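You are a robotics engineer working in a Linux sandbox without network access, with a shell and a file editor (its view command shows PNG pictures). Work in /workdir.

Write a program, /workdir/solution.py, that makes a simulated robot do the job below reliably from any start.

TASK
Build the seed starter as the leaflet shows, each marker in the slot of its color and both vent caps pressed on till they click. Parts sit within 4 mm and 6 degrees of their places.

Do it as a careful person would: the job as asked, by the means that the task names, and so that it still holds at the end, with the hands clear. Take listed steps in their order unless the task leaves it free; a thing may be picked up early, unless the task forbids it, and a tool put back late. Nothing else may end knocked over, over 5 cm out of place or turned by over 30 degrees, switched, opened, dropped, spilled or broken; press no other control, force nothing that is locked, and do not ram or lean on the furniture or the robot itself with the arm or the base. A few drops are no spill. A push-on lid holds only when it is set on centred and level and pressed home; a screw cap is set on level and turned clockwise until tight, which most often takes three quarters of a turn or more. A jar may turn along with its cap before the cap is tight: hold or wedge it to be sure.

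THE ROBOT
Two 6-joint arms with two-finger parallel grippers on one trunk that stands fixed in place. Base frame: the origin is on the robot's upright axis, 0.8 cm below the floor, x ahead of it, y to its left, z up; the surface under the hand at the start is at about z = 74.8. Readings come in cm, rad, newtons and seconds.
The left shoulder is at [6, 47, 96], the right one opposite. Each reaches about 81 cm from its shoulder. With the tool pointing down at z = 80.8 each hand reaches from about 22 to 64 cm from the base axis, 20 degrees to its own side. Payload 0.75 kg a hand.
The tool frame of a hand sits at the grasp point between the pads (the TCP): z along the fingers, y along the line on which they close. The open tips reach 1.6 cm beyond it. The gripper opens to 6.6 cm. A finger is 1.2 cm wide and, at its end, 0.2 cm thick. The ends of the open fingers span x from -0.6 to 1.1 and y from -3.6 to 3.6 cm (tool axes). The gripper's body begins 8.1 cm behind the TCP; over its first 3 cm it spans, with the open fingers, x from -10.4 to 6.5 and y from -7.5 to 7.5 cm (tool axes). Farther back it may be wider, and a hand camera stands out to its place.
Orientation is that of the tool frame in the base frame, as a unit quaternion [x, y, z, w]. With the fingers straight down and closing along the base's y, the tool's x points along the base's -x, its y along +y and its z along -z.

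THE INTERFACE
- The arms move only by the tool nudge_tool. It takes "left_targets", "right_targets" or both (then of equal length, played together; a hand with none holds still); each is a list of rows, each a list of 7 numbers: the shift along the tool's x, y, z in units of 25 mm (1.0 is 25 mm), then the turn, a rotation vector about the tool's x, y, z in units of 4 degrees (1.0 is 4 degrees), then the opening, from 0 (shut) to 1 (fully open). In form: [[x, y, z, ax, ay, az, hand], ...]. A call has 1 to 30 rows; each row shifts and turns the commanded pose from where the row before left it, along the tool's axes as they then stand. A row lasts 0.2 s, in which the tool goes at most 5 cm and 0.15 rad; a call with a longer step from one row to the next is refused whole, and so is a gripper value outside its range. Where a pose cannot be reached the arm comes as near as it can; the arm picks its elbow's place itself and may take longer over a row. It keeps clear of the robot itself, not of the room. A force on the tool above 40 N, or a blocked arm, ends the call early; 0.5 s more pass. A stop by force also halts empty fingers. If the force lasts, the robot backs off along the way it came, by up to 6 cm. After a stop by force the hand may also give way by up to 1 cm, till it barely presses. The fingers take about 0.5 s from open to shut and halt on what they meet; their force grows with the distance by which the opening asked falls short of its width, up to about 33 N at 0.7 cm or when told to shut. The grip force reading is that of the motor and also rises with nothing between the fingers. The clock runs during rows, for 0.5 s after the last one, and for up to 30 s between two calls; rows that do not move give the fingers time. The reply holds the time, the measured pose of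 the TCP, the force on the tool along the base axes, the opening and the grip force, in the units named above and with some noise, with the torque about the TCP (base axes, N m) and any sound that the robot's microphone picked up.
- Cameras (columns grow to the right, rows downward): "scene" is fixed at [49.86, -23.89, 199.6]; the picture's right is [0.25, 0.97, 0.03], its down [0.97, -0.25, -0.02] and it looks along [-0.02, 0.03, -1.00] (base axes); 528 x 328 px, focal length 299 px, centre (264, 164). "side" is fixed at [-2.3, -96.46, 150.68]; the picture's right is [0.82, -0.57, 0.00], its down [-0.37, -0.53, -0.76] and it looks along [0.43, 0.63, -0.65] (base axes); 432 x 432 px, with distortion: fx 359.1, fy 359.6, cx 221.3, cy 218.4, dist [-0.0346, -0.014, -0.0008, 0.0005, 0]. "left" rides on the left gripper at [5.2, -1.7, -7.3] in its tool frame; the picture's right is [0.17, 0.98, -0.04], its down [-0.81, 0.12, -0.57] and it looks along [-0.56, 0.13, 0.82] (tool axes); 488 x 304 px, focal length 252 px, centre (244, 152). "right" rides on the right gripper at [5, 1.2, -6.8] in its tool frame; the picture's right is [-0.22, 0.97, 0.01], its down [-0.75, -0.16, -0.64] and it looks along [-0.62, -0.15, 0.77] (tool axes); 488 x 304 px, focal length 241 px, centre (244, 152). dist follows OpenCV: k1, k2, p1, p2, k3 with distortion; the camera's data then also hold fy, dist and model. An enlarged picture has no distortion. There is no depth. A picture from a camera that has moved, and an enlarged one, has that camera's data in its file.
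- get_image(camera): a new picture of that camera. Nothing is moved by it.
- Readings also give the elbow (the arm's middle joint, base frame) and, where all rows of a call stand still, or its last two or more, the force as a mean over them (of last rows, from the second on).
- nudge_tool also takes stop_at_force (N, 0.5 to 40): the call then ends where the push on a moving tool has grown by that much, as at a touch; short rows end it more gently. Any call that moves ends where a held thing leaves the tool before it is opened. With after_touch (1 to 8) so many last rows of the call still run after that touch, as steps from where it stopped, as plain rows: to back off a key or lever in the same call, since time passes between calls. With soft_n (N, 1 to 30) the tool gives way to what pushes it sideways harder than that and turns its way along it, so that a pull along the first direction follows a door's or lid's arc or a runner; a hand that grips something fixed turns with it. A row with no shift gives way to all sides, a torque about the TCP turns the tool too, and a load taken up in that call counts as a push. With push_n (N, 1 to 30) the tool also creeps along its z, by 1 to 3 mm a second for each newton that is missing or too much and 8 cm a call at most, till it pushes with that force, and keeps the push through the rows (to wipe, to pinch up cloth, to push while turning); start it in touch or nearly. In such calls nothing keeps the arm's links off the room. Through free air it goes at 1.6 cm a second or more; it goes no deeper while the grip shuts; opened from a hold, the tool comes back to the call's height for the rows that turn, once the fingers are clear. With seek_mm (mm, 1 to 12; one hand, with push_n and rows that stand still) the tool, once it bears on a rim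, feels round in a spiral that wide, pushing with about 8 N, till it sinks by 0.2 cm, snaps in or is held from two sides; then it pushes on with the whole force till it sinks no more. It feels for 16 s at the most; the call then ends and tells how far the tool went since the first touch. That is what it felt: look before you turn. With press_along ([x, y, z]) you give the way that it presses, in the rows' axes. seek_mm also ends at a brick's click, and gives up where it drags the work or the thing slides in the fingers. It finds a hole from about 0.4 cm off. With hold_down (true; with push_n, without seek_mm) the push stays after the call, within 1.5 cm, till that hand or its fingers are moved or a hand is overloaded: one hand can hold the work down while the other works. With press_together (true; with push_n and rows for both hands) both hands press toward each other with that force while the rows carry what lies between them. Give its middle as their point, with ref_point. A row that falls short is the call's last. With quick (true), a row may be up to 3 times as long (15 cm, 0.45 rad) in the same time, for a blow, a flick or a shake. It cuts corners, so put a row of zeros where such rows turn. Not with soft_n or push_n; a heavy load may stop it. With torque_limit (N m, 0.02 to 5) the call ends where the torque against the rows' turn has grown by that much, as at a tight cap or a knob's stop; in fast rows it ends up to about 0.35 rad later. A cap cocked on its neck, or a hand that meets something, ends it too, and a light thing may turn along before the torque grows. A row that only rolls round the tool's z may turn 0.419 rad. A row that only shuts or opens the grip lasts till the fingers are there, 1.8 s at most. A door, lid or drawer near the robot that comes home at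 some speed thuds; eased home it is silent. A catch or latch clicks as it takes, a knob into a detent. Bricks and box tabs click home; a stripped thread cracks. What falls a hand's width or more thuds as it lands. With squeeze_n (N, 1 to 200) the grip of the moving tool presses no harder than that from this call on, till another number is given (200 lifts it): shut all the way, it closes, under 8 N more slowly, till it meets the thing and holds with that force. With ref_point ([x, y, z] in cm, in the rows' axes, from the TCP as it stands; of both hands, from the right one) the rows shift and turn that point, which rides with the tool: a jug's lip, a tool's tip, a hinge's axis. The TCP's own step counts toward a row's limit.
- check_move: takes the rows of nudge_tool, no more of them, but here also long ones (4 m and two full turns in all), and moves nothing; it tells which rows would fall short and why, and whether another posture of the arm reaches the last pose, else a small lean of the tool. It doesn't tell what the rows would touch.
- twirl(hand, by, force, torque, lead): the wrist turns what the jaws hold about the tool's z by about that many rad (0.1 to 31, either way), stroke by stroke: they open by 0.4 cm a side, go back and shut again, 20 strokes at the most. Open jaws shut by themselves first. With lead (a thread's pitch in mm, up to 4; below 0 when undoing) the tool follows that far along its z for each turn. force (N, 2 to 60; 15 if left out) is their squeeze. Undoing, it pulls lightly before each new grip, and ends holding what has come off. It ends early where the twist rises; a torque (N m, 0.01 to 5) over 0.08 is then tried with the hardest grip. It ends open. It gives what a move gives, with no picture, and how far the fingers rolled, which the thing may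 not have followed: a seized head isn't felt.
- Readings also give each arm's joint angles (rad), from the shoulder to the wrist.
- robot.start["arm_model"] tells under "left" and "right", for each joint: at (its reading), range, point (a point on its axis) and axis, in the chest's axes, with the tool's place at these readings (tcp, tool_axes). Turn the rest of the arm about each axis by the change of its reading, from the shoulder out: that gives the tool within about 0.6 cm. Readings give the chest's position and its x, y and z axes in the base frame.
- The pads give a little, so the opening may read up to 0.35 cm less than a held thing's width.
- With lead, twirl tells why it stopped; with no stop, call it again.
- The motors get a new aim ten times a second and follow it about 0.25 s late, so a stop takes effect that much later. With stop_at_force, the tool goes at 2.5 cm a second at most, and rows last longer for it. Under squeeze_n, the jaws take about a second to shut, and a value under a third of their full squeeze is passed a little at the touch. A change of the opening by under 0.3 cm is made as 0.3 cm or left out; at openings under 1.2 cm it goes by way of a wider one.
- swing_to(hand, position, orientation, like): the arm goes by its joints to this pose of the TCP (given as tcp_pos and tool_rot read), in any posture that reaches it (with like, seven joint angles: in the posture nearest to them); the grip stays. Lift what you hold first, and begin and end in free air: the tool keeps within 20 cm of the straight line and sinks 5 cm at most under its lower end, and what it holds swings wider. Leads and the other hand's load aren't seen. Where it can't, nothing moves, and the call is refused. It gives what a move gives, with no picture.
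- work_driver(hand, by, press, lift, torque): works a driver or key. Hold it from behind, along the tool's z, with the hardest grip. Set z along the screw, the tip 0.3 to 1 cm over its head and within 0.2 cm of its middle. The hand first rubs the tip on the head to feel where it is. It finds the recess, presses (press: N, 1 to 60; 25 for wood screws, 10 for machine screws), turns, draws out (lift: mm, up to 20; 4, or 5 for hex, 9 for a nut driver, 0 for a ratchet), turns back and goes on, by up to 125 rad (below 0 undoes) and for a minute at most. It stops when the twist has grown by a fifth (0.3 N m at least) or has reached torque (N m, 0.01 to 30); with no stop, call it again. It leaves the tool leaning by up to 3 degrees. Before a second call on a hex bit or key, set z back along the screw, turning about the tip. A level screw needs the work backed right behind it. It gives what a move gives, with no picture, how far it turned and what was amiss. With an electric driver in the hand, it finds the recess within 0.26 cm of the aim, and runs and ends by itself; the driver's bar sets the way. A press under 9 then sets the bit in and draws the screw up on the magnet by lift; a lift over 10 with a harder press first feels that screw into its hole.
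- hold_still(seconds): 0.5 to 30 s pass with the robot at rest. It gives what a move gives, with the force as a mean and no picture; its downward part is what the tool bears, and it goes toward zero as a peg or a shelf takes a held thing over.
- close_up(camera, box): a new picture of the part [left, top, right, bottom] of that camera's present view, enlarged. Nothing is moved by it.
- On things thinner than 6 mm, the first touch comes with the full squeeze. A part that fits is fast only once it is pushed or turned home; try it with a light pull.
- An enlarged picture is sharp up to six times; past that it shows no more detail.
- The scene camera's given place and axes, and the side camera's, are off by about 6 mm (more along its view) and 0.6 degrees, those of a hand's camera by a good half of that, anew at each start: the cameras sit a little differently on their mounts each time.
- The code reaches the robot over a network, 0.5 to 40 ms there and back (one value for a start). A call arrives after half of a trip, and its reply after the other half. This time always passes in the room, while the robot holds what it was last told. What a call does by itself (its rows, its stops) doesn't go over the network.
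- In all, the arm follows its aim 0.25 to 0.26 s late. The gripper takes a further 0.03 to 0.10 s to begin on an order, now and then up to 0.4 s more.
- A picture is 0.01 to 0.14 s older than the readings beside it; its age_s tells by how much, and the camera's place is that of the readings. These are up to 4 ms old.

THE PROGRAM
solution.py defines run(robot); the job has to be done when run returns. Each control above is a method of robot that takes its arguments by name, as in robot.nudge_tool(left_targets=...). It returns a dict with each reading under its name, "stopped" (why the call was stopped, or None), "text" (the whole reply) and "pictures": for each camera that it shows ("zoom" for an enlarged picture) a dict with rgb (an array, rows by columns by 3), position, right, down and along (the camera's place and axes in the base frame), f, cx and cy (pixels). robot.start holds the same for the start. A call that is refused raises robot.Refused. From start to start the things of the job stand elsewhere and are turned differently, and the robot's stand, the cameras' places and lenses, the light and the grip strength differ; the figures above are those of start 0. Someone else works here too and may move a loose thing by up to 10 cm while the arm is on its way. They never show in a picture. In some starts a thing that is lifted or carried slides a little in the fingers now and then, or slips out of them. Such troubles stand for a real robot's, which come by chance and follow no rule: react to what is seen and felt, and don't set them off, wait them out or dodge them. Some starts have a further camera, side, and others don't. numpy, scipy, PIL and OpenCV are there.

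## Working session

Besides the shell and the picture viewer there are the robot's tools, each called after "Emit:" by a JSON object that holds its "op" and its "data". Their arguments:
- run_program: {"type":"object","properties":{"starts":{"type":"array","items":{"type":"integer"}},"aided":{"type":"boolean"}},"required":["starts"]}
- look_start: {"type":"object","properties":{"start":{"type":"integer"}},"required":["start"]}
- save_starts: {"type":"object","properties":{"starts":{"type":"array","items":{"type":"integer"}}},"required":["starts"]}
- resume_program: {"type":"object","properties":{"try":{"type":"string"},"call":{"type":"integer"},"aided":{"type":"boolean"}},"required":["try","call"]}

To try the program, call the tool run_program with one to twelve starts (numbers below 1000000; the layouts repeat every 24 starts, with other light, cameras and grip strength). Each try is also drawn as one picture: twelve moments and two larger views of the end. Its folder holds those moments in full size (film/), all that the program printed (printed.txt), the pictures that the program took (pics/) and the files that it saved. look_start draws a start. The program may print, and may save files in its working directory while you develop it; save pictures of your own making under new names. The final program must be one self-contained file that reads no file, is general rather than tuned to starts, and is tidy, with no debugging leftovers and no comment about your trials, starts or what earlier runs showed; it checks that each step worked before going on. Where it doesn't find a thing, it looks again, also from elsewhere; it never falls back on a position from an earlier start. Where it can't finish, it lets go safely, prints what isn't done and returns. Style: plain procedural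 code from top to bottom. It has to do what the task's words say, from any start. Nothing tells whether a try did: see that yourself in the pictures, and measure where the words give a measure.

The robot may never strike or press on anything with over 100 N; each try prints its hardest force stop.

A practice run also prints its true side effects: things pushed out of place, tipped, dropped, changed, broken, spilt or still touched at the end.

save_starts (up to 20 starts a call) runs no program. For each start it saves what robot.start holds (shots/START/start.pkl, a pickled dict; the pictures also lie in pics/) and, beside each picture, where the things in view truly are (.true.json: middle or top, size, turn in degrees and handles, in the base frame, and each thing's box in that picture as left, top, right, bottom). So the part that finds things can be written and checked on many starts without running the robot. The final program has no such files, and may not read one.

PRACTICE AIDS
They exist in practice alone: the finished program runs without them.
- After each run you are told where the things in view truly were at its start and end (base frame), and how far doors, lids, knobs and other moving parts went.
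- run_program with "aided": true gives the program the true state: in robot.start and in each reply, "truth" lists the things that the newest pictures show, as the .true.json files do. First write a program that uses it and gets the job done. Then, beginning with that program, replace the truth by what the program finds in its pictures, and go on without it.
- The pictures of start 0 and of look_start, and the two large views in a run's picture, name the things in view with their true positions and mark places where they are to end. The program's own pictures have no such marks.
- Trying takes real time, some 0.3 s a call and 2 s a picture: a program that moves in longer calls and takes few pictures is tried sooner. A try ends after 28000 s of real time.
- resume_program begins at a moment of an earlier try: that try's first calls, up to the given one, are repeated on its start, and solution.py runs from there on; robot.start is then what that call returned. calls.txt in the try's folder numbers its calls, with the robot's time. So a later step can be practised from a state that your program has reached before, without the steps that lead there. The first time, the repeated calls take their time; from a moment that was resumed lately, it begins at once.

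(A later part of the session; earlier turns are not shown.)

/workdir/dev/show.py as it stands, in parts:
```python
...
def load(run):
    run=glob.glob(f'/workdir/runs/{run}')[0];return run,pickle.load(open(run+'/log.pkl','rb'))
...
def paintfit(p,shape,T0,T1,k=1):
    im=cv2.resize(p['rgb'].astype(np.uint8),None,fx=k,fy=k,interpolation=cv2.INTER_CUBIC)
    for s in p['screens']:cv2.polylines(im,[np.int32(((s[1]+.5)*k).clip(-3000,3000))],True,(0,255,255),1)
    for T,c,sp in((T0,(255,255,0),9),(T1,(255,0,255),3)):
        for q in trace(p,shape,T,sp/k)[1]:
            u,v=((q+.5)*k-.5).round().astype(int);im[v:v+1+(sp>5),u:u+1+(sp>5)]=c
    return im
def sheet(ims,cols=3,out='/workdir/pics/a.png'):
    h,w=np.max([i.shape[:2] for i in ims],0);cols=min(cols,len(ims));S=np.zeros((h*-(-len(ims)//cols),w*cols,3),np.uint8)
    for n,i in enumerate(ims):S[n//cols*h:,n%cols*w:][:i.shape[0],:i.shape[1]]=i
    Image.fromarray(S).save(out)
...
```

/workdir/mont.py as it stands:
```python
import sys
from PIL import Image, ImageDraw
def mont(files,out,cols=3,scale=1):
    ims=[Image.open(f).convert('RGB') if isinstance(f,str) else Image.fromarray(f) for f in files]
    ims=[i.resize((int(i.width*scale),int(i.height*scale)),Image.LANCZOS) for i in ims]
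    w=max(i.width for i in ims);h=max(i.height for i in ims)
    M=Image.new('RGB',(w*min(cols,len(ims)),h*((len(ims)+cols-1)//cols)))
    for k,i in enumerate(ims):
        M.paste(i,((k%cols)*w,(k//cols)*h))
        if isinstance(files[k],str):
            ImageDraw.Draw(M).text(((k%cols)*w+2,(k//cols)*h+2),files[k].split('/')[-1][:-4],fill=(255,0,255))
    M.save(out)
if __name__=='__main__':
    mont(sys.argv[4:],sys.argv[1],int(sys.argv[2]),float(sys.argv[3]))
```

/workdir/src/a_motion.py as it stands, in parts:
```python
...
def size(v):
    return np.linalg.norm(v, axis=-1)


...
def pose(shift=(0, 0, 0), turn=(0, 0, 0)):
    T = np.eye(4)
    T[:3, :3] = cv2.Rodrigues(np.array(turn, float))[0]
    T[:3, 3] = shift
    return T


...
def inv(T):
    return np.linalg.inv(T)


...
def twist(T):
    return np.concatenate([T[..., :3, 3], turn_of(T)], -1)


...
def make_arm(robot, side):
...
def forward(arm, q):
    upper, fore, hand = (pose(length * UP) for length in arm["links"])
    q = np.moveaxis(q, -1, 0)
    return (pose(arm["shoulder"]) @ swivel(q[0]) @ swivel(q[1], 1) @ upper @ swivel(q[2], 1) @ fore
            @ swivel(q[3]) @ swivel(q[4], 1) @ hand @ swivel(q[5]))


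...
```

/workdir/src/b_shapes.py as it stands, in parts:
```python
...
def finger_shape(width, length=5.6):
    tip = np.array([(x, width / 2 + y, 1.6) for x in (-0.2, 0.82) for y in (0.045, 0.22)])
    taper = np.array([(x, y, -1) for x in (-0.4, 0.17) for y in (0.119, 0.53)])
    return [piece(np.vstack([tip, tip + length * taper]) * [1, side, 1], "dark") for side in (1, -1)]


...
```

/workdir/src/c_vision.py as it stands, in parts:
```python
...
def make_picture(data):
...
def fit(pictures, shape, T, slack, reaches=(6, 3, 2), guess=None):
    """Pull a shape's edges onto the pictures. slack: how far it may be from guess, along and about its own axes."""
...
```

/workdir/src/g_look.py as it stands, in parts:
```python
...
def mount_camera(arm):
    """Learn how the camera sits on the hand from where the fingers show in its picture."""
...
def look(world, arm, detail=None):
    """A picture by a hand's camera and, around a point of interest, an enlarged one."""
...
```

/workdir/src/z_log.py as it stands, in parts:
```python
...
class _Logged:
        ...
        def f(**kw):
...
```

```bash
cd /workdir && cat src/i_*.py src/y_*.py src/z_*.py; cat mk ed; ls dev; cat dev/show.py dev/j6.py
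```

```text
# ---------------------------------------------------------------- taking and setting parts

SQUEEZE = {"leg": 25, "pot": 12, "marker": 25, "cap": 25}
STIFFNESS = np.array([43, 280, 227, 10, 80, 10]) * 100.0


def spot(world, arm, thing, radius):
    """Measure a loose thing with the hand's camera. Tells whether it is there."""
    T, kind = thing["pose"], thing["kind"]
    round_one = kind in AMOUNTS and tilt_of(T) < 0.5
    tilt = 0.06 if kind == "marker" else 0.006
    slack = (radius, radius, 0.3 if kind in LARGE else 0.12, tilt, tilt, 0.002 if round_one else 0.08)
    shape = showing(world, thing) if kind == "marker" and tilt_of(T) < 0.5 else shape_of(world, thing)
    found = locate(look(world, arm), shape, T, slack, radius, pivot=pose(T[:3, 3]))
    if found["share"] > 0.45:
        thing["pose"] = found["pose"]
    return found["share"] > 0.45


def inspect_load(world, arm, pictures, play=1.0):
    """Measure how the load sits in the fingers; from then on it hides what lies behind it in these pictures."""
    tool, shape = tool_at(arm), shape_of(world, arm["load"])
    found = locate(pictures, shape, tool @ arm["hold"], play * np.array([0.2, 0.06, 0.15, 0.04, 0.12, 0.04]),
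                   0.5 * play, play * np.arange(-0.3, 0.31, 0.06), 1, tool @ pose(PINCH))
    if found["share"] > 0.4:
        arm["hold"] = inv(tool) @ found["pose"]
    for picture in pictures:
        hide(picture, shape, tool @ arm["hold"])
    return found["share"] > 0.4


def relax(arm):
    """Let the motors aim at where the joints are, so that the hand presses on nothing."""
    send(arm, [arm["q"] + lead(arm, arm["q"], 0)] * 2)


def press(arm, force):
    """Aim the motors so far beyond where the joints are that the pinch bears down with this force."""
    nudged = carry_all(forward(arm, arm["q"] + 1e-3 * np.eye(6)), PINCH[None])[:, 0]
    give = -force * (nudged - carry(forward(arm, arm["q"]), PINCH))[:, 2] / 1e-3 / STIFFNESS
    aim = arm["q"] + lead(arm, arm["q"], np.clip(give / 0.004, -1, 1)) + give
    return send(arm, [*np.linspace(arm["aim"], aim, 7)[1:], aim])


def let_go(world, arm):
    """Open the jaws and back off; the load is noted where it was held."""
    thing = arm["load"]
    relax(arm)
    if thing:
        thing["pose"], arm["load"] = tool_at(arm) @ arm["hold"], None
        world["things"].append(thing)
    set_grip(arm, arm["width"] + 1.3)
    glide(arm, tool_at(arm) @ HOVER)
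    return thing


def pick(world, plan):
    arm, thing, grip = plan["arm"], plan["thing"], plan["grip"]
    arm["opening"] = min(plan["width"] + 1.8, FULL_OPENING)
    if not travel(world, arm, thing["pose"] @ grip @ HOVER):
        return False
    for distance, radius in ((2.0, 2.0), (0.0, 0.5)):
        if not spot(world, arm, thing, radius):
            forget(world, thing)
            return False
        settle(arm, thing["pose"] @ grip @ pose(-distance * UP), 0.1 + distance / 10)
    set_grip(arm, 0.0, SQUEEZE.get(thing["kind"], 200))
    if not max(plan["width"] - 0.6, 0.02) < arm["width"] < plan["width"] + 0.3:
        let_go(world, arm)
        return False
    hold = inv(tool_at(arm)) @ thing["pose"]
    arm["load"], arm["hold"] = thing, pose(-carry(hold @ grip, PINCH) * [0, 1, 0]) @ hold
    forget(world, thing)
    return True


def holding(arm):
    if arm["load"] and arm["width"] < 0.4 * arm["gauge"]:
        arm["load"] = None
    return arm["load"] is not None


def best_turn(world, arm, T, lift):
    """Among the poses that are like T for the load, the one to which this arm can best bring it as it is held."""
    options = T @ symmetries(arm["load"]["kind"])
    poses = options @ inv(arm["hold"])
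    cost = hand_cost(arm, height_maps(world), poses, arm["width"] + 0.9, lift).clip(0, 20) + strain(arm, poses).clip(0, 20)
    return options[(cost + size(angles_for(arm, poses)[:, 3:]) / 50).argmin()]


def set_down(world, arm, T):
    """Stand the load on the table."""
    T = best_turn(world, arm, T, 3)
    if not (travel(world, arm, raised(T, 1.5) @ inv(arm["hold"])) and inspect_load(world, arm, look(world, arm))):
        return False
    settle(arm, raised(T, 1) @ inv(arm["hold"]), 0.2)
    glide(arm, raised(T, -0.2) @ inv(arm["hold"]), stride=0.6, touching=True)
    let_go(world, arm)["pose"] = T
    return True


def mouth_shape(world, thing):
    makers = {"leg": socket_shape, "pot": hole_shape, "cap": ring_shape}
    shape = slot_shape(thing["colour"]) if thing["kind"] == "marker" else makers[thing["kind"]]()
    return moved(shape, flat(0, 0, -SEATS[thing["kind"]][2] * world["scale"]), world["scale"])


def seat_from_hand(world, arm, host, seat):
    """Measure a small load and its seat with the hand's camera. Gives the seat's pose as this arm sees it."""
    thing, T = arm["load"], pose_of(host)
    pictures = look(world, arm, carry(T @ seat, (SEATS[thing["kind"]][3] + 0.8) * UP))
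    if not inspect_load(world, arm, pictures):
        return None
    for picture in pictures:
        hide_built(world, picture, host)
    found = locate(pictures[:1], shape_of(world, host), T, (1, 1, 0.2, 0.008, 0.008, 0.03), 1.5, pivot=T @ pose(seat[:3, 3]))
    if found["share"] < 0.4:
        return None
    put(host, flat(*found["pose"][:2, 3], T[2, 3], yaw_of(found["pose"])))
    return locate(pictures[1:], mouth_shape(world, thing), found["pose"] @ seat, (0.06, 0.06, 0.01, 0.001, 0.001, 0.001))["pose"]


def seat_from_above(world, arm, host, seat):
    """Measure a large load, which hides its seat from the hand, with the help of the scene camera."""
    if not inspect_load(world, arm, look(world, arm)):
        return None
    held, shape = tool_at(arm) @ arm["hold"], shape_of(world, arm["load"])
    picture = look_down(world, arm, held[:3, 3])
    found = locate([picture], shape, held, (0.3, 0.3, 0.01, 0.001, 0.001, 0.02), 0.6)
    seen = found["pose"] if found["share"] > 0.4 else held
    hide(picture, shape, seen)
    locate([picture], shape_of(world, host), pose_of(host), (0.3, 0.3, 0.01, 0.001, 0.001, 0.02))
    return held @ inv(seen) @ pose_of(host) @ seat


def gap_to(arm, target):
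    return (tool_at(arm) @ arm["hold"] - target)[2, 3]


def feel_in(arm, force):
    """Push down and feel around until the load sinks into its seat."""
    send(arm, [arm["aim"]] * 3, push_n=force, seek_mm=3, press_along=(-tool_at(arm)[2, :3]).tolist())


def lower_into(arm, target, depth):
    """Lower the load into its seat, feeling for the way in if it lands on the rim."""
    home = target @ inv(arm["hold"])
    settle(arm, raised(home, depth + 0.6), 0.1)
    for level in (depth - 0.55, *np.arange(depth - 1.6, 0.4, -1.3), -0.3):
        glide(arm, raised(home, level), stride=0.6, touching=True)
        _say('   down', level, twist(inv(target) @ tool_at(arm) @ arm["hold"]), arm["force"].round())
        if gap_to(arm, target) > max(level, 0) + 0.28:
            feel_in(arm, 10)
            _say('   felt', twist(inv(target) @ tool_at(arm) @ arm["hold"]), arm["force"].round())
            break
    return gap_to(arm, target) < 0.3


def place(world, arm, number):
    thing, kind = arm["load"], arm["load"]["kind"]
    host = all_of(world, SEATS[kind][0])[0]
    seat = inv(pose_of(host)) @ best_turn(world, arm, pose_of(host) @ seat_poses(world, kind)[number], APPROACH[kind])
    target, depth = pose_of(host) @ seat, SEATS[kind][3] * world["scale"]
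    back = pose((0 if kind in LARGE else -1) * UP)
    if not travel(world, arm, raised(target, APPROACH[kind] - 0.8) @ inv(arm["hold"]) @ back):
        return False
    for _ in range(3):
        before = target @ inv(arm["hold"])
        target = (seat_from_above if kind in LARGE else seat_from_hand)(world, arm, host, seat)
        if target is None:
            return False
        if size(twist(inv(before) @ target @ inv(arm["hold"])) * [1, 1, 1, 12, 12, 12]) < 0.6:
            break
        settle(arm, raised(target, APPROACH[kind] - 0.8) @ inv(arm["hold"]) @ back, 0.25)
    if not lower_into(arm, target, depth):
        return False
    if kind == "cap":
        for force in (15, 22, 30):
            press(arm, force)
            _say('   pressed', twist(inv(target) @ tool_at(arm) @ arm["hold"]), arm["force"].round())
    let_go(world, arm)
    locate(look(world, arm, target[:3, 3] + depth * UP), showing(world, thing), target, (0.1, 0.1, 1, 0.05, 0.05, 0.01))
    thing.update(host=host, seat=seat, number=number)
    return True


def open_seats(world, kind):
    return [number for number in range(len(SEATS[kind][1])) if number not in [thing["number"] for thing in all_of(world, kind) if thing.get("host")]]


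def carry_out(world, plan):
    arm = plan["arm"]
    if not (pick(world, plan) and glide(arm, raised(tool_at(arm), 2.6), stride=0.9) and inspect_load(world, arm, look(world, arm))):
        return False
    return set_down(world, arm, plan["place"]) if plan["number"] is None else place(world, arm, plan["number"])


def slide(world, plan):
    """Draw the reservoir over the table by its rim."""
    arm = plan["arm"]
    if not pick(world, plan):
        return False
    follow(arm, paced(arm, np.array([tool_at(arm), *(raised(plan["way"][1:], 0.25) @ inv(arm["hold"]))]), 0.9), touching=True)
    _say('   slid', twist(inv(plan["way"][-1]) @ tool_at(arm) @ arm["hold"]), arm["force"].round())
    glide(arm, raised(tool_at(arm), -0.3), touching=True)
    let_go(world, arm)
    return True


def bring_within_reach(world):
    """Slide the reservoir to where the arms reach all its seats, clearing the way first."""
    plan = plan_site(world)
    if plan:
        for T in plan["way"]:
            paint(world["reserved"], carry(T, block(15, 11.5, [0])), 1)
        for thing in plan["blocking"]:
            relay = plan_relay(world, thing, [raised(plan["way"][-1], 8)])
            if not (np.isfinite(relay["cost"]) and carry_out(world, relay)):
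                return False
        slide(world, plan)
    return True


def fill_seats(world, kind):
    survey(world)
    while open_seats(world, kind):
        plan = plan_next(world, kind, open_seats(world, kind))
        if not (plan and carry_out(world, plan)):
            return False
    return True


def run(robot):
    world = {"robot": robot, "arms": [make_arm(robot, side) for side in ("left", "right")], "things": [], "decoys": [],
             "scene": make_picture(robot.start["pictures"]["scene"]), "table": TABLE_GUESS, "scale": 1.0,
             "errors": np.zeros(2 * len(ARM_DOUBT) + len(SCENE_DOUBT)), "room": np.full(MAP_CELLS, TABLE_GUESS + 15, np.float32),
             "reserved": np.zeros(MAP_CELLS, np.uint8)}
    get_bearings(world)
    bring_within_reach(world) and all(fill_seats(world, kind) for kind in SEATS) and survey(world)


import pickle as _pickle, time as _time, traceback as _tb, sys as _sys
np.set_printoptions(precision=2, suppress=True, linewidth=200)
_G = {}
class _Logged:
    def __init__(s, robot):
        s.r = robot; s.start = robot.start; s.Refused = robot.Refused; s.log = []; s.notes = []; s.fits = []; s.lines = []; s.worlds = []
    def __getattr__(s, name):
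        def f(**kw):
            t = _time.time()
            try: r = getattr(s.r, name)(**kw)
            except s.Refused as e:
                s.log.append(dict(name=name, kw=kw, refused=str(e))); _say('REFUSED', e); raise
            rec = {k: v for k, v in r.items() if k != 'pictures'}
            rec['pictures'] = {c: {a: b for a, b in p.items() if a != 'rgb'} for c, p in r.get('pictures', {}).items()}
            s.log.append(dict(name=name, kw=kw, r=rec, dt=_time.time() - t))
            for p in r.get('pictures', {}).values(): p['id'] = len(s.log)
            if name == 'nudge_tool':
                odd = [l for l in r['text'].split('\n') if not l.startswith(('clock', 'left_', 'right_', 'chest', 'left joints', 'right joints', 'stops so'))]
                if odd: _say('  TEXT', ' | '.join(odd)[:200])
            return r
        return f
def _say(*a):
    L = _G['L']; L.lines.append('%d %s' % (len(L.log), ' '.join(('%.2f' % x) if isinstance(x, (float, np.floating)) else ' '.join(str(x).split()).replace('[ ', '[').replace(' ]', ']') if isinstance(x, np.ndarray) else str(x) for x in a)))
def _wrap(name):
    def deco(g):
        if name in globals():
            f = globals()[name]
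            globals()[name] = lambda *a, **k: g(f, *a, **k)
    return deco
@_wrap('make_picture')
def _(f, data): return dict(f(data), id=data.get('id'))
@_wrap('locate')
def _(f, pictures, shape, T, *a, **k):
    r = f(pictures, shape, T, *a, **k)
    if pictures[0].get('id'):
        who = _sys._getframe(2).f_code.co_name; L = _G['L']
        L.fits.append(dict(who=who, at=len(L.log), pics=[dict(id=p['id'], place=p['place'], screens=list(p['screens'])) for p in pictures], shape=shape, T=T, a=a, k=k, r=r))
        d = twist(inv(T) @ r['pose'])
        _say('    fit#%d' % (len(L.fits) - 1), who, r['share'], r['count'], d[:3], np.degrees(d[3:]).round(1))
    return r
def _snap(world):
    w = {k: v for k, v in world.items() if k not in ('robot', 'scene', 'room', 'top', 'reserved')}
    w['arms'] = [{k: v for k, v in a.items() if k != 'robot'} for a in world['arms']]; w['eye'] = world['scene']['place']
    _G['L'].worlds.append((len(_G['L'].log), _pickle.dumps(w)))
def _name(t): return t.get('colour', t['kind'])
@_wrap('survey')
def _(f, world, *a):
    old = {id(t): (t, pose_of(t)[:3, 3].copy()) for t in world['things']}
    f(world, *a); _snap(world)
    new = [_name(t) + '(%.0f,%.0f%s)' % (*pose_of(t)[:2, 3], ' lying' * int(tilt_of(pose_of(t)) > .5)) for t in world['things'] if not any(_name(o) == _name(t) and size(p - pose_of(t)[:3, 3]) < .7 for o, p in old.values())]
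    _say('SURVEY', len(world['things']), *(new if old else []))
@_wrap('least_squares')
def _(f, *a, **k):
    r = f(*a, **k); _G['ls'] = r; return r
@_wrap('get_bearings')
def _(f, world):
    _G['world'] = world
    r = f(world); n = len(world['errors'])
    _say('CAL table', world['table'], 'scale %.4f' % world['scale'], 'prior', size(world['errors']), 'res', size(_G['ls'].fun[n:].reshape(-1, 6)).round().astype(int))
    return r
@_wrap('pick')
def _(f, world, plan):
    t = plan['thing']; _snap(world)
    _say('PICK', _name(t), plan['arm']['side'], pose_of(t)[:2, 3].round(), 'lean', np.pi - tilt_of(plan['grip']), 'w', plan['width'], 'to', plan.get('number'))
    r = f(world, plan); _say(' picked' if r else ' PICK FAILED', 'width', plan['arm']['width']); return r
for _n in ('place', 'set_down', 'slide', 'put_back', 'press_cap', 'confirm'):
    @_wrap(_n)
    def _(f, *a, _n=_n):
        r = f(*a); _say(' ' + _n, 'ok' if r else 'FAILED'); return r
_run = run
def run(robot):
    L = _G['L'] = _Logged(robot); t0 = _time.time()
    try: _run(L)
    except Exception:
        _say(_tb.format_exc()[-900:]); print(_tb.format_exc()[-500:])
    finally:
        _say('END real %.0f cpu %.0f' % (_time.time() - t0, _time.process_time()))
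        if 'world' in _G: _snap(_G['world'])
        st = dict(robot.start); st['pictures'] = {c: dict(p) for c, p in st['pictures'].items()}
        _pickle.dump(dict(log=L.log, notes=L.notes, fits=L.fits, worlds=L.worlds, start=st), open('log.pkl', 'wb'))
        open('trace.txt', 'w').write('\n'.join(L.lines) + '\n')
#!/bin/bash
cd /workdir; cat src/[a-y]_*.py src/z_log.py > solution.py; python3 -m pyflakes solution.py 2>/dev/null | head; python3 -c "import ast;ast.parse(open('/workdir/solution.py').read())"
#!/usr/bin/env python3
import sys;sys.path.insert(0,'/workdir/dev')
from ed import ed
exec(sys.stdin.read())
M.pkl
V.pkl
an1.py
an10.py
an11.py
an12.py
an2.py
an3.py
an4.py
an5.py
an6.py
an7.py
an8.py
an9.py
base0.py
cal_005_start0.pkl
cal_005_start3.pkl
cal_005_start7.pkl
dims.py
ed.py
exp2.py
exp3.py
exp4.py
exp5.py
exp6.py
exp7.py
exp_cal.py
fit0.py
j1.py
j2.py
j3.py
j4.py
j5.py
j6.py
kin0.py
m2.py
m3.py
m_finger.py
m_parts.py
mos.py
p1.py
s1.py
s2.py
s3.py
s4.py
show.py
sv24.pkl
sv25.pkl
sv26.pkl
sv27.pkl
sv28.pkl
sv29.pkl
sv30.pkl
sv31.pkl
sv32.pkl
sv33.pkl
sv34.pkl
sv35.pkl
sv36.pkl
sv37.pkl
sv38.pkl
sv39.pkl
sv40.pkl
sv41.pkl
sv42.pkl
sv43.pkl
sv44.pkl
sv45.pkl
sv46.pkl
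sv47.pkl
tr.py
vis0.py
"""show.py RUN fit... : draws the fits (prior green, result magenta, screens cyan); 'p12' is a plain picture"""
from dims import *
def load(run):
    run=glob.glob(f'/workdir/runs/{run}')[0];return run,pickle.load(open(run+'/log.pkl','rb'))
def picof(run,L,i,**k):
    d=dict(list(L['log'][i-1]['r']['pictures'].values())[0])
    ids=[j+1 for j,c in enumerate(L['log']) if c.get('r',{}).get('pictures')]
    fs=sorted((f for f in glob.glob(run+'/pics/*.png') if not os.path.basename(f).startswith('000')),key=lambda f:int(os.path.basename(f).split('_')[0]))
    d['rgb']=np.array(Image.open(fs[ids.index(i)]).convert('RGB'));return dict(make_picture(d),**k)
def picsof(run,L,f):return [picof(run,L,p['id'],place=p['place'],screens=p['screens']) for p in f['pics']]
def paintfit(p,shape,T0,T1,k=1):
    im=cv2.resize(p['rgb'].astype(np.uint8),None,fx=k,fy=k,interpolation=cv2.INTER_CUBIC)
    for s in p['screens']:cv2.polylines(im,[np.int32(((s[1]+.5)*k).clip(-3000,3000))],True,(0,255,255),1)
    for T,c,sp in((T0,(255,255,0),9),(T1,(255,0,255),3)):
        for q in trace(p,shape,T,sp/k)[1]:
            u,v=((q+.5)*k-.5).round().astype(int);im[v:v+1+(sp>5),u:u+1+(sp>5)]=c
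    return im
def sheet(ims,cols=3,out='/workdir/pics/a.png'):
    h,w=np.max([i.shape[:2] for i in ims],0);cols=min(cols,len(ims));S=np.zeros((h*-(-len(ims)//cols),w*cols,3),np.uint8)
    for n,i in enumerate(ims):S[n//cols*h:,n%cols*w:][:i.shape[0],:i.shape[1]]=i
    Image.fromarray(S).save(out)
def worldof(L,n=-1):
    w=pickle.loads(L['worlds'][n][1]);w['scene']=dict(make_picture(L['start']['pictures']['scene']),place=w['eye']);w['reserved']=np.zeros(MAP_CELLS,np.uint8);return w
if __name__=='__main__':
    ims=[]
    for a in sys.argv[1:]:
        if '_' in a:run,L=load(a.replace('_','_start'));continue
        if a[0]=='p':new=[picof(run,L,int(a[1:]))['rgb'].astype(np.uint8)]
        else:
            f=L['fits'][int(a.rstrip('zw'))];ps=picsof(run,L,f);ps=ps[-1:] if a[-1]=='z' else ps[:1] if a[-1]=='w' else ps
            new=[paintfit(p,f['shape'],f['T'],f['r']['pose']) for p in ps]
        for im in new:ims.append(cv2.putText(im,a,(3,14),0,.5,(255,0,0),1))
    sheet(ims)
from show import *
ims=[]
for s in(2,1):
    run,L=load('020_start%d'%s);w=worldof(L)
    for a in w['arms']:
        p=make_picture(L['start']['pictures'][a['side']]);p['place']=a['mount'];print(twist(inv(a['bracket'])@a['mount']),twist(a['bracket'])[:3],L['start'][a['side']+'_width'])
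        ims.append(paintfit(p,finger_shape(6.6),a['mount']@inv(a['bracket']),np.eye(4),1.5))
sheet(ims,2)
```

View /workdir/start0/pics/000_scene.png

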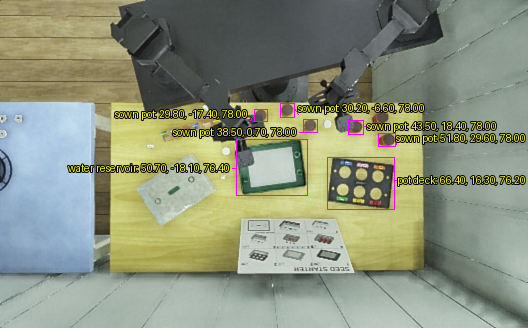

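```bash
cd /workdir && cat dev/dims.py dev/ed.py; cat > dev/j7.py <<'E'
from show import *
import time
ims=[]
starts=[int(a) for a in sys.argv[1:]] or list(range(24))+[24,25,48,49,1010,500003]
class R: pass
for s in starts:
    r=R();r.start=pickle.load(open(f'/workdir/shots/{s}/start.pkl','rb'))
    for side in('left','right'):
        a=make_arm(r,side)
        picture = make_picture(r.start["pictures"][side])
        a["bracket"] = picture["place"] = inv(forward(a, a["q"])) @ picture["read"]
        fingers=finger_shape(a['width'])
        t=time.time()
        finds=[fit([picture],fingers,pose((x,y,z)),(0.4,0.4,0.4,.006,.006,.006),(6,4,3,2),np.eye(4)) for x,y,z in itertools.product((-.6,-.2,.2,.6),repeat=3)]
        finds.sort(key=lambda f:-f['count'])
        mount_camera(a)
        old=a['bracket']@inv(a['mount'])
        print(s,side,finds[0]['count'],'%.2f'%finds[0]['share'],twist(finds[0]['pose'])[:3].round(2),np.degrees(twist(finds[0]['pose'])[3:]).round(1),'old-new',(old-finds[0]['pose'])[:3,3].round(2),'n same',sum(size((f['pose']-finds[0]['pose'])[:3,3])<.08 for f in finds),'%.2f'%(time.time()-t))
        ims.append(paintfit(picture,fingers,np.eye(4),finds[0]['pose'],1.5))
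sheet(ims[:4],2)
E
cd dev && python3 j7.py
```

```text
import os;os.environ['OMP_NUM_THREADS']=os.environ['OPENBLAS_NUM_THREADS']='1'
import sys,glob,json,pickle;sys.path[:0]=['/workdir/dev','/workdir']
for _f in sorted(glob.glob('/workdir/src/[a-y]_*.py')): exec(compile(open(_f).read(),_f,'exec'))
from PIL import Image
from mont import mont
np.set_printoptions(precision=3,suppress=True,linewidth=170)
def loadpic(f):
    d=json.load(open(f[:-3]+'json'));d['rgb']=np.array(Image.open(f).convert('RGB'));return make_picture(d)
def scaled(shape,s): return [dict(p,corners=p['corners']*s) for p in shape]
def draw(pic,items,k=1):
    im=cv2.resize(pic['rgb'].astype(np.uint8),None,fx=k,fy=k,interpolation=cv2.INTER_CUBIC)
    for shape,T in items:
        for p in trace(pic,shape,T,4/k)[1]:
            u,v=((p+.5)*k-.5).round().astype(int);im[v,u]=(255,0,255)
    return im
def refine(build,g,free,views,s,slack=(2,2,2,.1,.1,.1),rounds=(8,5,3,2),sig=.3,anchor=None):
    """views: list of [pictures, T, scale?]"""
    g=dict(g);g0=np.array([g[k] for k in free])
    for reach in rounds:
        obs=[]
        for v in views:
            sv=v[2] if len(v)>2 else s
            shape=scaled(build(g),sv);r=fit(v[0],shape,v[1],slack,(reach,),guess=anchor);v[1]=r['pose'];o=[]
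            for pic in v[0]:
                P,px,n,pc=trace(pic,shape,v[1])
                if not len(P):continue
                gap,fall=find_edges(pic,shape,px,n,pc,reach+1);ok=fall>.07;e=px+gap[:,None]*n
                o+=[(pic,i,e[ok&(pc==i)]) for i in set(pc[ok])]
            obs.append(o)
        def res(v,o,gg,d):
            shape=scaled(build(gg),v[2] if len(v)>2 else s) if not isinstance(gg,list) else gg
            return np.concatenate([outside(silhouette(pic,v[1]@pose(d[:3],d[3:]),shape[i]['corners']),e) for pic,i,e in o])
        Js=[]
        for v,o in zip(views,obs):
            sh=scaled(build(g),v[2] if len(v)>2 else s)
            r0=res(v,o,sh,np.zeros(6))
            Js.append((r0,np.array([(res(v,o,dict(g,**{k:g[k]+.003}),np.zeros(6))-r0)/.003 for k in free]).T,np.array([(res(v,o,sh,1e-3*e)-r0)/1e-3 for e in np.eye(6)]).T))
        n=len(free);N=n+6*len(views);x=np.zeros(N)
        for it in range(6):
            A=np.diag(np.r_[np.full(n,sig**-2),np.tile(np.array(slack,float)**-2,len(views))]);b=np.zeros(N);b[:n]=(g0-[g[k] for k in free])/sig**2;allr=[]
            if anchor is not None:b[n:]=np.concatenate([twist(inv(v[1])@anchor)/np.array(slack)**2 for v in views])
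            for j,(r0,Jg,Jp) in enumerate(Js):
                ix=np.r_[:n,n+6*j:n+6*j+6];J=np.c_[Jg,Jp];r=r0+J@x[ix];w=1/(1+(r/max(.6,reach/2))**2);allr.append(r)
                A[np.ix_(ix,ix)]+=J.T@(J*w[:,None]);b[ix]-=J.T@(w*r0)
            x=np.linalg.solve(A,b)
        for k,d in zip(free,x):g[k]+=d
        for j,v in enumerate(views):v[1]=v[1]@pose(x[n+6*j:][:3],x[n+6*j:][3:6])
    sd=np.sqrt(np.diag(np.linalg.inv(A)))
    print(' '.join('%s=%.3f(%.0f)'%(k,g[k],1000*e) for k,e in zip(free,sd)),'| med',np.round([np.median(abs(r)) for r in allr],2)[:12])
    return g
def P(n,run='012_start0'): return loadpic(glob.glob(f'/workdir/runs/{run}/pics/{n:03d}_*.png')[0])
def ed(f,*pairs):
    f='/workdir/'+f if '/' in f else __import__('glob').glob(f'/workdir/src/{f}_*.py')[0]
    s=open(f).read()
    for a,b in zip(pairs[::2],pairs[1::2]):
        if isinstance(a,tuple):
            i=s.index(a[0]);j=s.index(a[1],i+1) if a[1] else len(s);s=s[:i]+b+s[j:]
        else:
            assert s.count(a)==1,(s.count(a),a);s=s.replace(a,b)
    open(f,'w').write(s)
0 left 157 0.95 [-0.15 -0.34  0.12] [0.3 0.  0. ] old-new [-0. -0. -0.] n same 11 0.33
0 right 177 0.90 [ 0.28  0.18 -0.49] [-0.3 -0.1  0. ] old-new [-0. -0.  0.] n same 4 0.34
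1 left 160 0.86 [-0.01 -0.47 -0.36] [ 0.1  0.1 -0.8] old-new [-0.   -0.    0.01] n same 7 0.33
1 right 167 0.93 [ 0.02  0.21 -0.41] [ 0.1  0.2 -0.3] old-new [-0.  0.  0.] n same 12 0.32
2 left 155 0.82 [-0.43  0.07  0.34] [ 0.1 -0.   0.2] old-new [-0. -0.  0.] n same 10 0.32
2 right 145 0.80 [ 0.28  0.01 -0.73] [ 0.   0.1 -0.8] old-new [-0. -0.  0.] n same 3 0.33
3 left 157 0.90 [-0.23 -0.02 -0.06] [ 0.1 -0.1 -0.1] old-new [-0.   -0.    0.01] n same 6 0.32
3 right 157 0.75 [ 0.09 -0.23  0.25] [-0.2 -0.1 -0. ] old-new [ 0.  0. -0.] n same 9 0.33
4 left 157 0.87 [-0.02 -0.24 -0.01] [ 0.5 -0.  -0.2] old-new [0. 0. 0.] n same 5 0.33
4 right 157 0.75 [ 0.02  0.17 -0.2 ] [-0.2  0.1 -0.2] old-new [-0.    0.    0.01] n same 6 0.34
5 left 162 0.85 [ 0.01 -0.58 -1.05] [ 0.2 -0.2 -0.8] old-new [-0.29  0.35  0.87] n same 3 0.33
5 right 133 0.72 [-0.1   0.04  0.25] [-0.4 -0.3  0.1] old-new [ 0.   -0.   -0.01] n same 4 0.34
6 left 176 0.88 [ 0.12 -0.1  -0.09] [0.2 0.1 0.2] old-new [ 0.  0. -0.] n same 8 0.35
6 right 154 0.85 [0.23 0.1  0.06] [-0.5 -0.1  0.3] old-new [-0. -0.  0.] n same 13 0.33
7 left 138 0.72 [-0.49 -0.66  1.01] [0.  0.2 0.2] old-new [-0.  0.  0.] n same 4 0.33
7 right 151 0.71 [-0.12  0.09  0.12] [-0.3 -0.   0.1] old-new [-0.  0.  0.] n same 8 0.35
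8 left 156 0.83 [ 0.29 -0.53 -0.21] [ 0.2 -0.1  0.1] old-new [ 0.  0. -0.] n same 8 0.34
8 right 163 0.85 [ 0.51  0.36 -0.29] [-0.2 -0.   0.1] old-new [ 0. -0. -0.] n same 8 0.34
9 left 131 0.70 [-0.58 -0.27  0.24] [ 0.2 -0.1 -0.7] old-new [ 0. -0. -0.] n same 7 0.32
9 right 178 0.97 [ 0.22  0.07 -0.39] [-0.4 -0.1  0.1] old-new [-0.  0.  0.] n same 18 0.34
10 left 157 0.83 [-0.09  0.27  0.14] [ 0.4 -0.2 -0. ] old-new [ 0.  0. -0.] n same 9 0.32
10 right 154 0.88 [ 0.32 -0.03  0.26] [-0.1 -0.1 -0.1] old-new [ 0.  0. -0.] n same 14 0.32
11 left 151 0.85 [ 0.51 -0.61 -1.31] [ 0.3 -0.1 -0.9] old-new [-0.22  0.32  0.67] n same 3 0.31
11 right 164 0.80 [ 0.47 -0.4  -1.32] [ 0.3  0.3 -1.2] old-new [-0.47  0.25  1.28] n same 1 0.35
12 left 170 0.89 [-0.19  0.38  0.12] [-0.   0.1  0.4] old-new [ 0.  0. -0.] n same 14 0.33
12 right 147 0.71 [-0.25  0.16  0.32] [-0.1  0.3 -0.1] old-new [-0. -0.  0.] n same 14 0.34
13 left 150 0.79 [-0.17 -0.61 -0.14] [ 0.2 -0.  -1.1] old-new [ 0.  0. -0.] n same 2 0.37
13 right 147 0.71 [ 0.36 -0.22  0.27] [-0.3 -0.2  0.1] old-new [-0. -0.  0.] n same 8 0.34
14 left 122 0.60 [-0.44 -0.13  0.39] [ 0.3  0.3 -0.6] old-new [ 0.01 -0.01 -0.03] n same 4 0.37
14 right 181 0.91 [ 0.18  0.03 -0.68] [-0.5 -0.2  0. ] old-new [-0.   -0.    0.01] n same 5 0.36
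15 left 159 0.76 [ 0.   -0.07  0.47] [0.3 0.1 0.2] old-new [-0. -0.  0.] n same 11 0.35
15 right 159 0.82 [ 0.01 -0.28 -0.04] [-0.1 -0.  -0.1] old-new [-0. -0.  0.] n same 10 0.36
16 left 152 0.71 [ 0.17 -0.15 -0.08] [ 0.2  0.1 -0.9] old-new [-0. -0.  0.] n same 10 0.35
16 right 160 0.86 [-0.16  0.1   0.02] [-0.2 -0.1 -0. ] old-new [-0.   -0.    0.01] n same 12 0.34
17 left 127 0.65 [ 0.19 -0.18 -0.  ] [ 0.4 -0.  -1.1] old-new [-0.27  0.3   0.86] n same 3 0.36
17 right 158 0.87 [-0.03  0.29  0.05] [-0.  -0.4 -0.2] old-new [ 0. -0. -0.] n same 10 0.35
18 left 149 0.88 [-0.52  0.38  0.  ] [ 0.2  0.2 -0.9] old-new [ 0.01 -0.   -0.02] n same 5 0.36
18 right 148 0.77 [ 0.34 -0.1   0.09] [-0.  -0.1 -0. ] old-new [0. 0. 0.] n same 11 0.33
19 left 143 0.68 [ 0.28 -0.26 -0.07] [ 0.2 -0.  -1.1] old-new [-0.25  0.32  0.76] n same 4 0.33
19 right 158 0.81 [ 0.37 -0.26 -0.14] [-0.4 -0.  -0.1] old-new [ 0.  0. -0.] n same 10 0.33
20 left 144 0.83 [-0.52 -0.24 -0.  ] [ 0.4  0.1 -0.9] old-new [ 0.  0. -0.] n same 8 0.33
20 right 161 0.90 [0.23 0.06 0.03] [-0.2 -0.1 -0.3] old-new [-0. -0.  0.] n same 10 0.33
21 left 155 0.88 [ 0.19 -0.48 -0.22] [ 0.2 -0.  -0. ] old-new [0. 0. 0.] n same 9 0.32
21 right 156 0.94 [-0.03 -0.39 -0.07] [ 0.2  0.1 -0.3] old-new [0. 0. 0.] n same 13 0.31
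22 left 135 0.64 [ 0.05 -0.25 -0.21] [ 0.3  0.  -1. ] old-new [-0.   -0.    0.01] n same 4 0.33
22 right 159 0.85 [ 0.17  0.1  -0.39] [-0.4 -0.1 -0.1] old-new [-0.  0. -0.] n same 6 0.33
23 left 170 0.78 [ 0.54 -0.3  -0.6 ] [ 0.1 -0.3 -0.7] old-new [ 0.  0. -0.] n same 3 0.34
23 right 154 0.90 [-0.09 -0.2   0.83] [-0.3  0.3 -0. ] old-new [-0. -0.  0.] n same 6 0.31
24 left 182 0.92 [ 0.37 -0.3  -1.05] [ 0.3 -0.1 -0.9] old-new [-0.21  0.33  0.7 ] n same 4 0.32
24 right 170 0.88 [ 0.08  0.01 -0.26] [-0.  -0.1 -0.1] old-new [-0.  0.  0.] n same 10 0.33
25 left 151 0.83 [ 0.   -0.4  -0.09] [ 0.2 -0.1 -1.1] old-new [-0. -0.  0.] n same 2 0.32
25 right 154 0.73 [-0.37  0.   -0.25] [-0.4  0.1  0.1] old-new [-0. -0.  0.] n same 15 0.34
48 left 137 0.67 [-0.34 -0.18  0.01] [ 0.1  0.1 -0.7] old-new [ 0.    0.   -0.01] n same 6 0.33
48 right 154 0.83 [0.02 0.48 0.27] [-0.5 -0.1 -0. ] old-new [ 0. -0. -0.] n same 11 0.33
49 left 153 0.85 [ 0.22 -0.65 -0.24] [ 0.3  0.1 -1.2] old-new [-0.23  0.32  0.73] n same 5 0.33
49 right 161 0.76 [ 0.04 -0.01  0.09] [-0.3 -0.3 -0. ] old-new [ 0.  0. -0.] n same 12 0.34
1010 left 169 0.96 [-0.11 -0.45 -0.02] [0.3 0.4 0.2] old-new [-0. -0.  0.] n same 16 0.32
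1010 right 169 0.79 [ 0.4   0.08 -1.55] [-0.   0.1 -0.3] old-new [-0.67 -0.06  1.93] n same 1 0.32
500003 left 147 0.81 [-0.04 -0.34 -0.52] [ 0.2 -0.2 -0.8] old-new [-0.26  0.31  0.79] n same 4 0.33
500003 right 164 0.93 [ 0.31 -0.41  0.04] [-0.3 -0.2  0. ] old-new [-0.  0.  0.] n same 14 0.32
```

```bash
cd /workdir/dev && python3 j7.py 13 11 >/dev/null
```

```text
(no output)
```

View /workdir/pics/a.png

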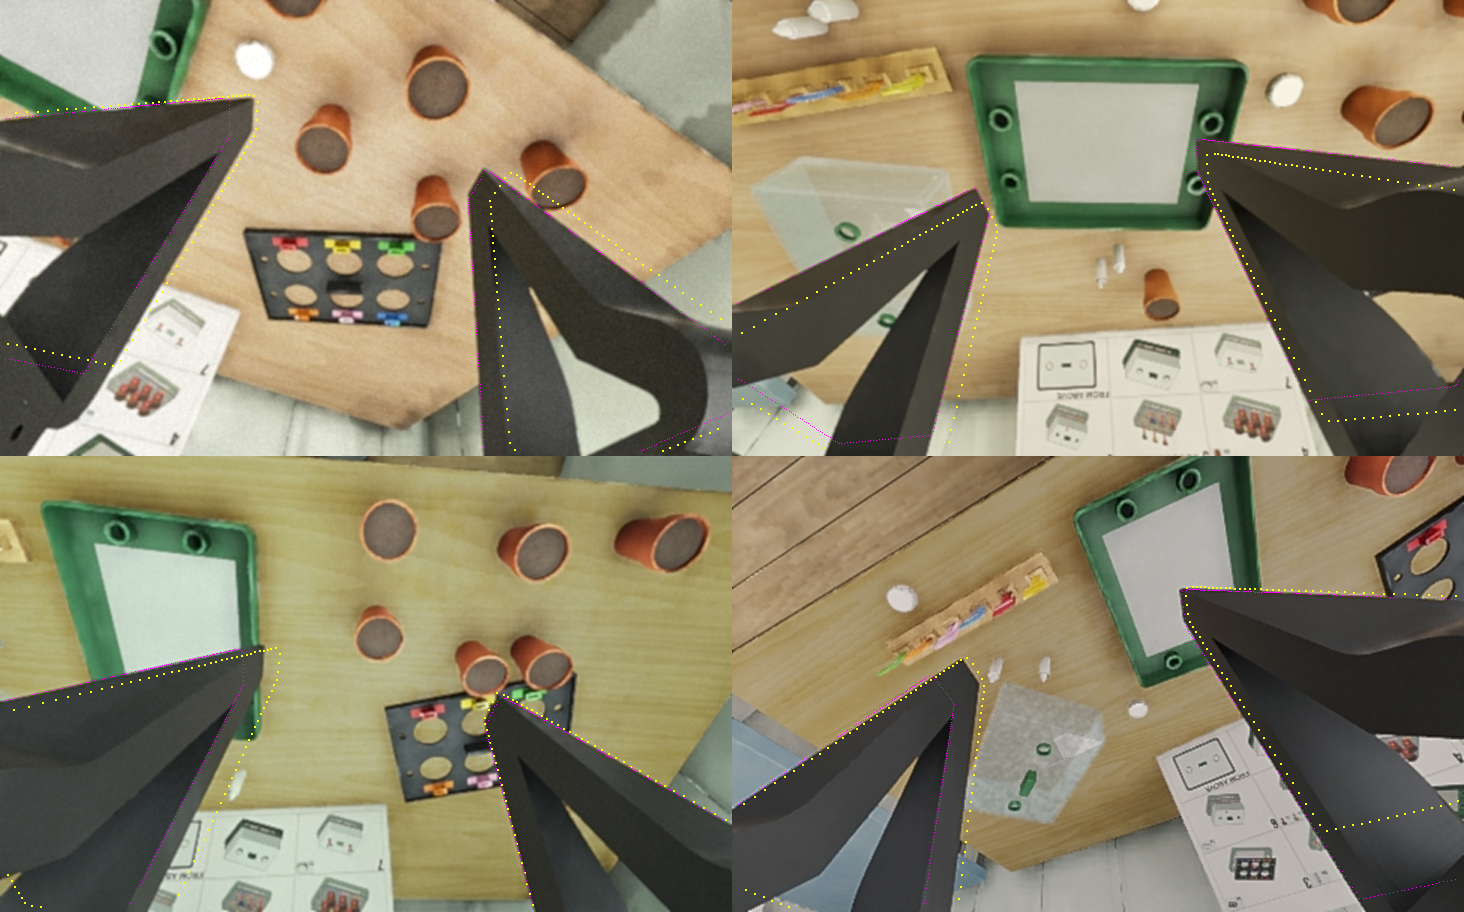

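```bash
cd /workdir && ./ed <<'E'
ed('g', ('def mount_camera', 'def look(world'), '''def mount_camera(arm):
    """Learn how the camera sits on the hand from where the fingers show in its picture."""
    data = arm["robot"].start["pictures"][arm["side"]]
    picture = make_picture(dict(data, rgb=np.maximum(data["rgb"], 0.55 * np.percentile(data["rgb"], 80))))
    arm["bracket"] = picture["place"] = inv(forward(arm, arm["q"])) @ picture["read"]
    finds = [fit([picture], finger_shape(arm["width"]), pose(shift), (0.4, 0.4, 0.4, 0.006, 0.006, 0.006), (12, 6, 3, 2), np.eye(4))
             for shift in itertools.product((-0.5, 0, 0.5), repeat=3)]
    arm["mount"] = inv(max(finds, key=lambda found: found["count"] * found["share"])["pose"]) @ arm["bracket"]


''')
E
cat > dev/j7.py <<'E'
from show import *
import time
ims=[]
starts=[int(a) for a in sys.argv[1:]] or list(range(24))+[24,25,48,49,1010,500003]
class R: pass
X=[]
for s in starts:
    r=R();r.start=pickle.load(open(f'/workdir/shots/{s}/start.pkl','rb'))
    o=[]
    for side in('left','right'):
        a=make_arm(r,side)
        mount_camera(a)
        picture = make_picture(r.start["pictures"][side]);picture['place']=a['bracket']
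        old=a['bracket']@inv(a['mount']);fingers=finger_shape(a['width'])
        f=fit([picture],fingers,old,[1e-3]*6,(2,))
        o+=[f['count'],'%.2f'%f['share'],twist(old)[:3].round(2),np.degrees(twist(old)[3:]).round(1)];X.append(twist(old))
        ims.append(paintfit(picture,fingers,np.eye(4),old,1))
    print(s,*o)
X=np.array(X);print(X[::2].mean(0),X[1::2].mean(0),X.std(0))
sheet(ims[:6],3)
E
cd dev && python3 j7.py
```

```text
0 156 0.94 [-0.17 -0.34  0.19] [ 0.3  0.1 -0. ] 174 0.88 [ 0.27  0.18 -0.47] [-0.3 -0.1  0.1]
1 154 0.81 [-0.28 -0.15  0.5 ] [0.1 0.2 0.2] 166 0.93 [ 0.02  0.21 -0.35] [ 0.2  0.2 -0.3]
2 154 0.81 [-0.45  0.07  0.39] [ 0.1 -0.   0.1] 142 0.72 [-0.18  0.28  0.63] [-0.4 -0.   0.2]
3 156 0.90 [-0.24 -0.02 -0.04] [ 0.1 -0.1 -0.1] 154 0.74 [ 0.09 -0.23  0.27] [-0.2 -0.1 -0. ]
4 148 0.82 [-0.04 -0.24  0.  ] [ 0.6 -0.2 -0.3] 154 0.73 [ 0.01  0.18 -0.18] [-0.2  0.1 -0.1]
5 141 0.78 [-0.29 -0.24 -0.15] [-0.1  0.1  0.3] 128 0.69 [-0.11  0.04  0.27] [-0.4 -0.3  0.1]
6 176 0.88 [ 0.11 -0.11 -0.05] [0.1 0.1 0.2] 155 0.84 [0.23 0.1  0.1 ] [-0.5 -0.1  0.3]
7 137 0.71 [-0.5  -0.66  1.04] [-0.   0.2  0.2] 149 0.71 [-0.13  0.09  0.16] [-0.3 -0.   0.1]
8 155 0.82 [ 0.28 -0.53 -0.2 ] [ 0.2 -0.1  0. ] 161 0.84 [ 0.5   0.36 -0.24] [-0.2 -0.   0.1]
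9 120 0.61 [-0.81  0.04  1.05] [0.1 0.  0. ] 176 0.97 [ 0.2   0.07 -0.29] [-0.4 -0.1  0.2]
10 156 0.81 [-0.1   0.27  0.18] [ 0.5 -0.2 -0. ] 153 0.87 [ 0.31 -0.03  0.33] [-0.1 -0.1 -0.1]
11 143 0.88 [ 0.28 -0.3  -0.58] [0.  0.  0.1] 153 0.83 [ 0.   -0.16 -0.01] [-0.   0.  -0.1]
12 168 0.82 [-0.21  0.38  0.21] [0.  0.1 0.3] 146 0.71 [-0.27  0.16  0.41] [-0.1  0.3 -0.1]
13 146 0.72 [-0.52 -0.31  0.84] [ 0.2 -0.1  0. ] 141 0.68 [ 0.34 -0.22  0.34] [-0.3 -0.2  0.1]
14 113 0.60 [-0.64  0.12  0.99] [0.2 0.1 0.2] 174 0.89 [ 0.16  0.03 -0.61] [-0.4 -0.1  0.1]
15 156 0.75 [-0.01 -0.07  0.53] [0.3 0.  0.1] 157 0.81 [ 0.01 -0.28 -0.  ] [-0.2 -0.1 -0.2]
16 135 0.67 [-0.04  0.16  0.64] [0.2 0.1 0. ] 157 0.84 [-0.18  0.09  0.12] [-0.3 -0.1  0. ]
17 119 0.58 [-0.08  0.11  0.88] [ 0.4  0.1 -0.3] 158 0.87 [-0.03  0.29  0.09] [-0.  -0.4 -0.2]
18 137 0.65 [-0.68  0.62  0.5 ] [ 0.2  0.1 -0. ] 148 0.77 [ 0.34 -0.11  0.12] [-0.  -0.1 -0. ]
19 134 0.68 [0.02 0.06 0.74] [ 0.2 -0.  -0.1] 156 0.80 [ 0.35 -0.27 -0.06] [-0.4 -0.  -0.1]
20 135 0.77 [-0.8   0.04  0.77] [0.2 0.2 0.1] 160 0.90 [0.22 0.05 0.07] [-0.2 -0.1 -0.3]
21 155 0.88 [ 0.18 -0.48 -0.16] [ 0.2 -0.  -0.1] 154 0.93 [-0.04 -0.39 -0.03] [ 0.2  0.1 -0.3]
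22 117 0.60 [-0.22  0.04  0.56] [0.2 0.  0. ] 160 0.86 [ 0.15  0.1  -0.34] [-0.3 -0.1 -0.1]
23 155 0.73 [0.32 0.04 0.2 ] [ 0.1 -0.2  0.1] 155 0.90 [-0.1  -0.2   0.89] [-0.3  0.3 -0. ]
24 181 0.95 [ 0.15  0.03 -0.31] [0.4 0.  0.2] 168 0.86 [ 0.07  0.01 -0.21] [ 0.1 -0.1 -0.1]
25 149 0.81 [-0.3  -0.08  0.81] [0.2 0.  0. ] 148 0.70 [-0.4  -0.   -0.15] [-0.4  0.1  0.1]
48 136 0.68 [-0.62  0.12  0.82] [0.  0.1 0.3] 155 0.83 [0.01 0.48 0.34] [-0.4 -0.2  0. ]
49 152 0.80 [-0.02 -0.33  0.52] [ 0.2  0.1 -0.2] 157 0.74 [ 0.02 -0.01  0.2 ] [-0.3 -0.3 -0. ]
1010 166 0.94 [-0.13 -0.46  0.05] [0.4 0.4 0.1] 160 0.90 [-0.28  0.01  0.41] [-0.4  0.1  0.1]
500003 142 0.78 [-0.32 -0.03  0.32] [0.1 0.  0.3] 163 0.92 [ 0.31 -0.41  0.07] [-0.4 -0.2  0.1]
[-0.204 -0.074  0.375  0.003  0.001  0.001] [ 0.063  0.014  0.062 -0.004 -0.001 -0.   ] [0.299 0.248 0.411 0.005 0.003 0.003]
```

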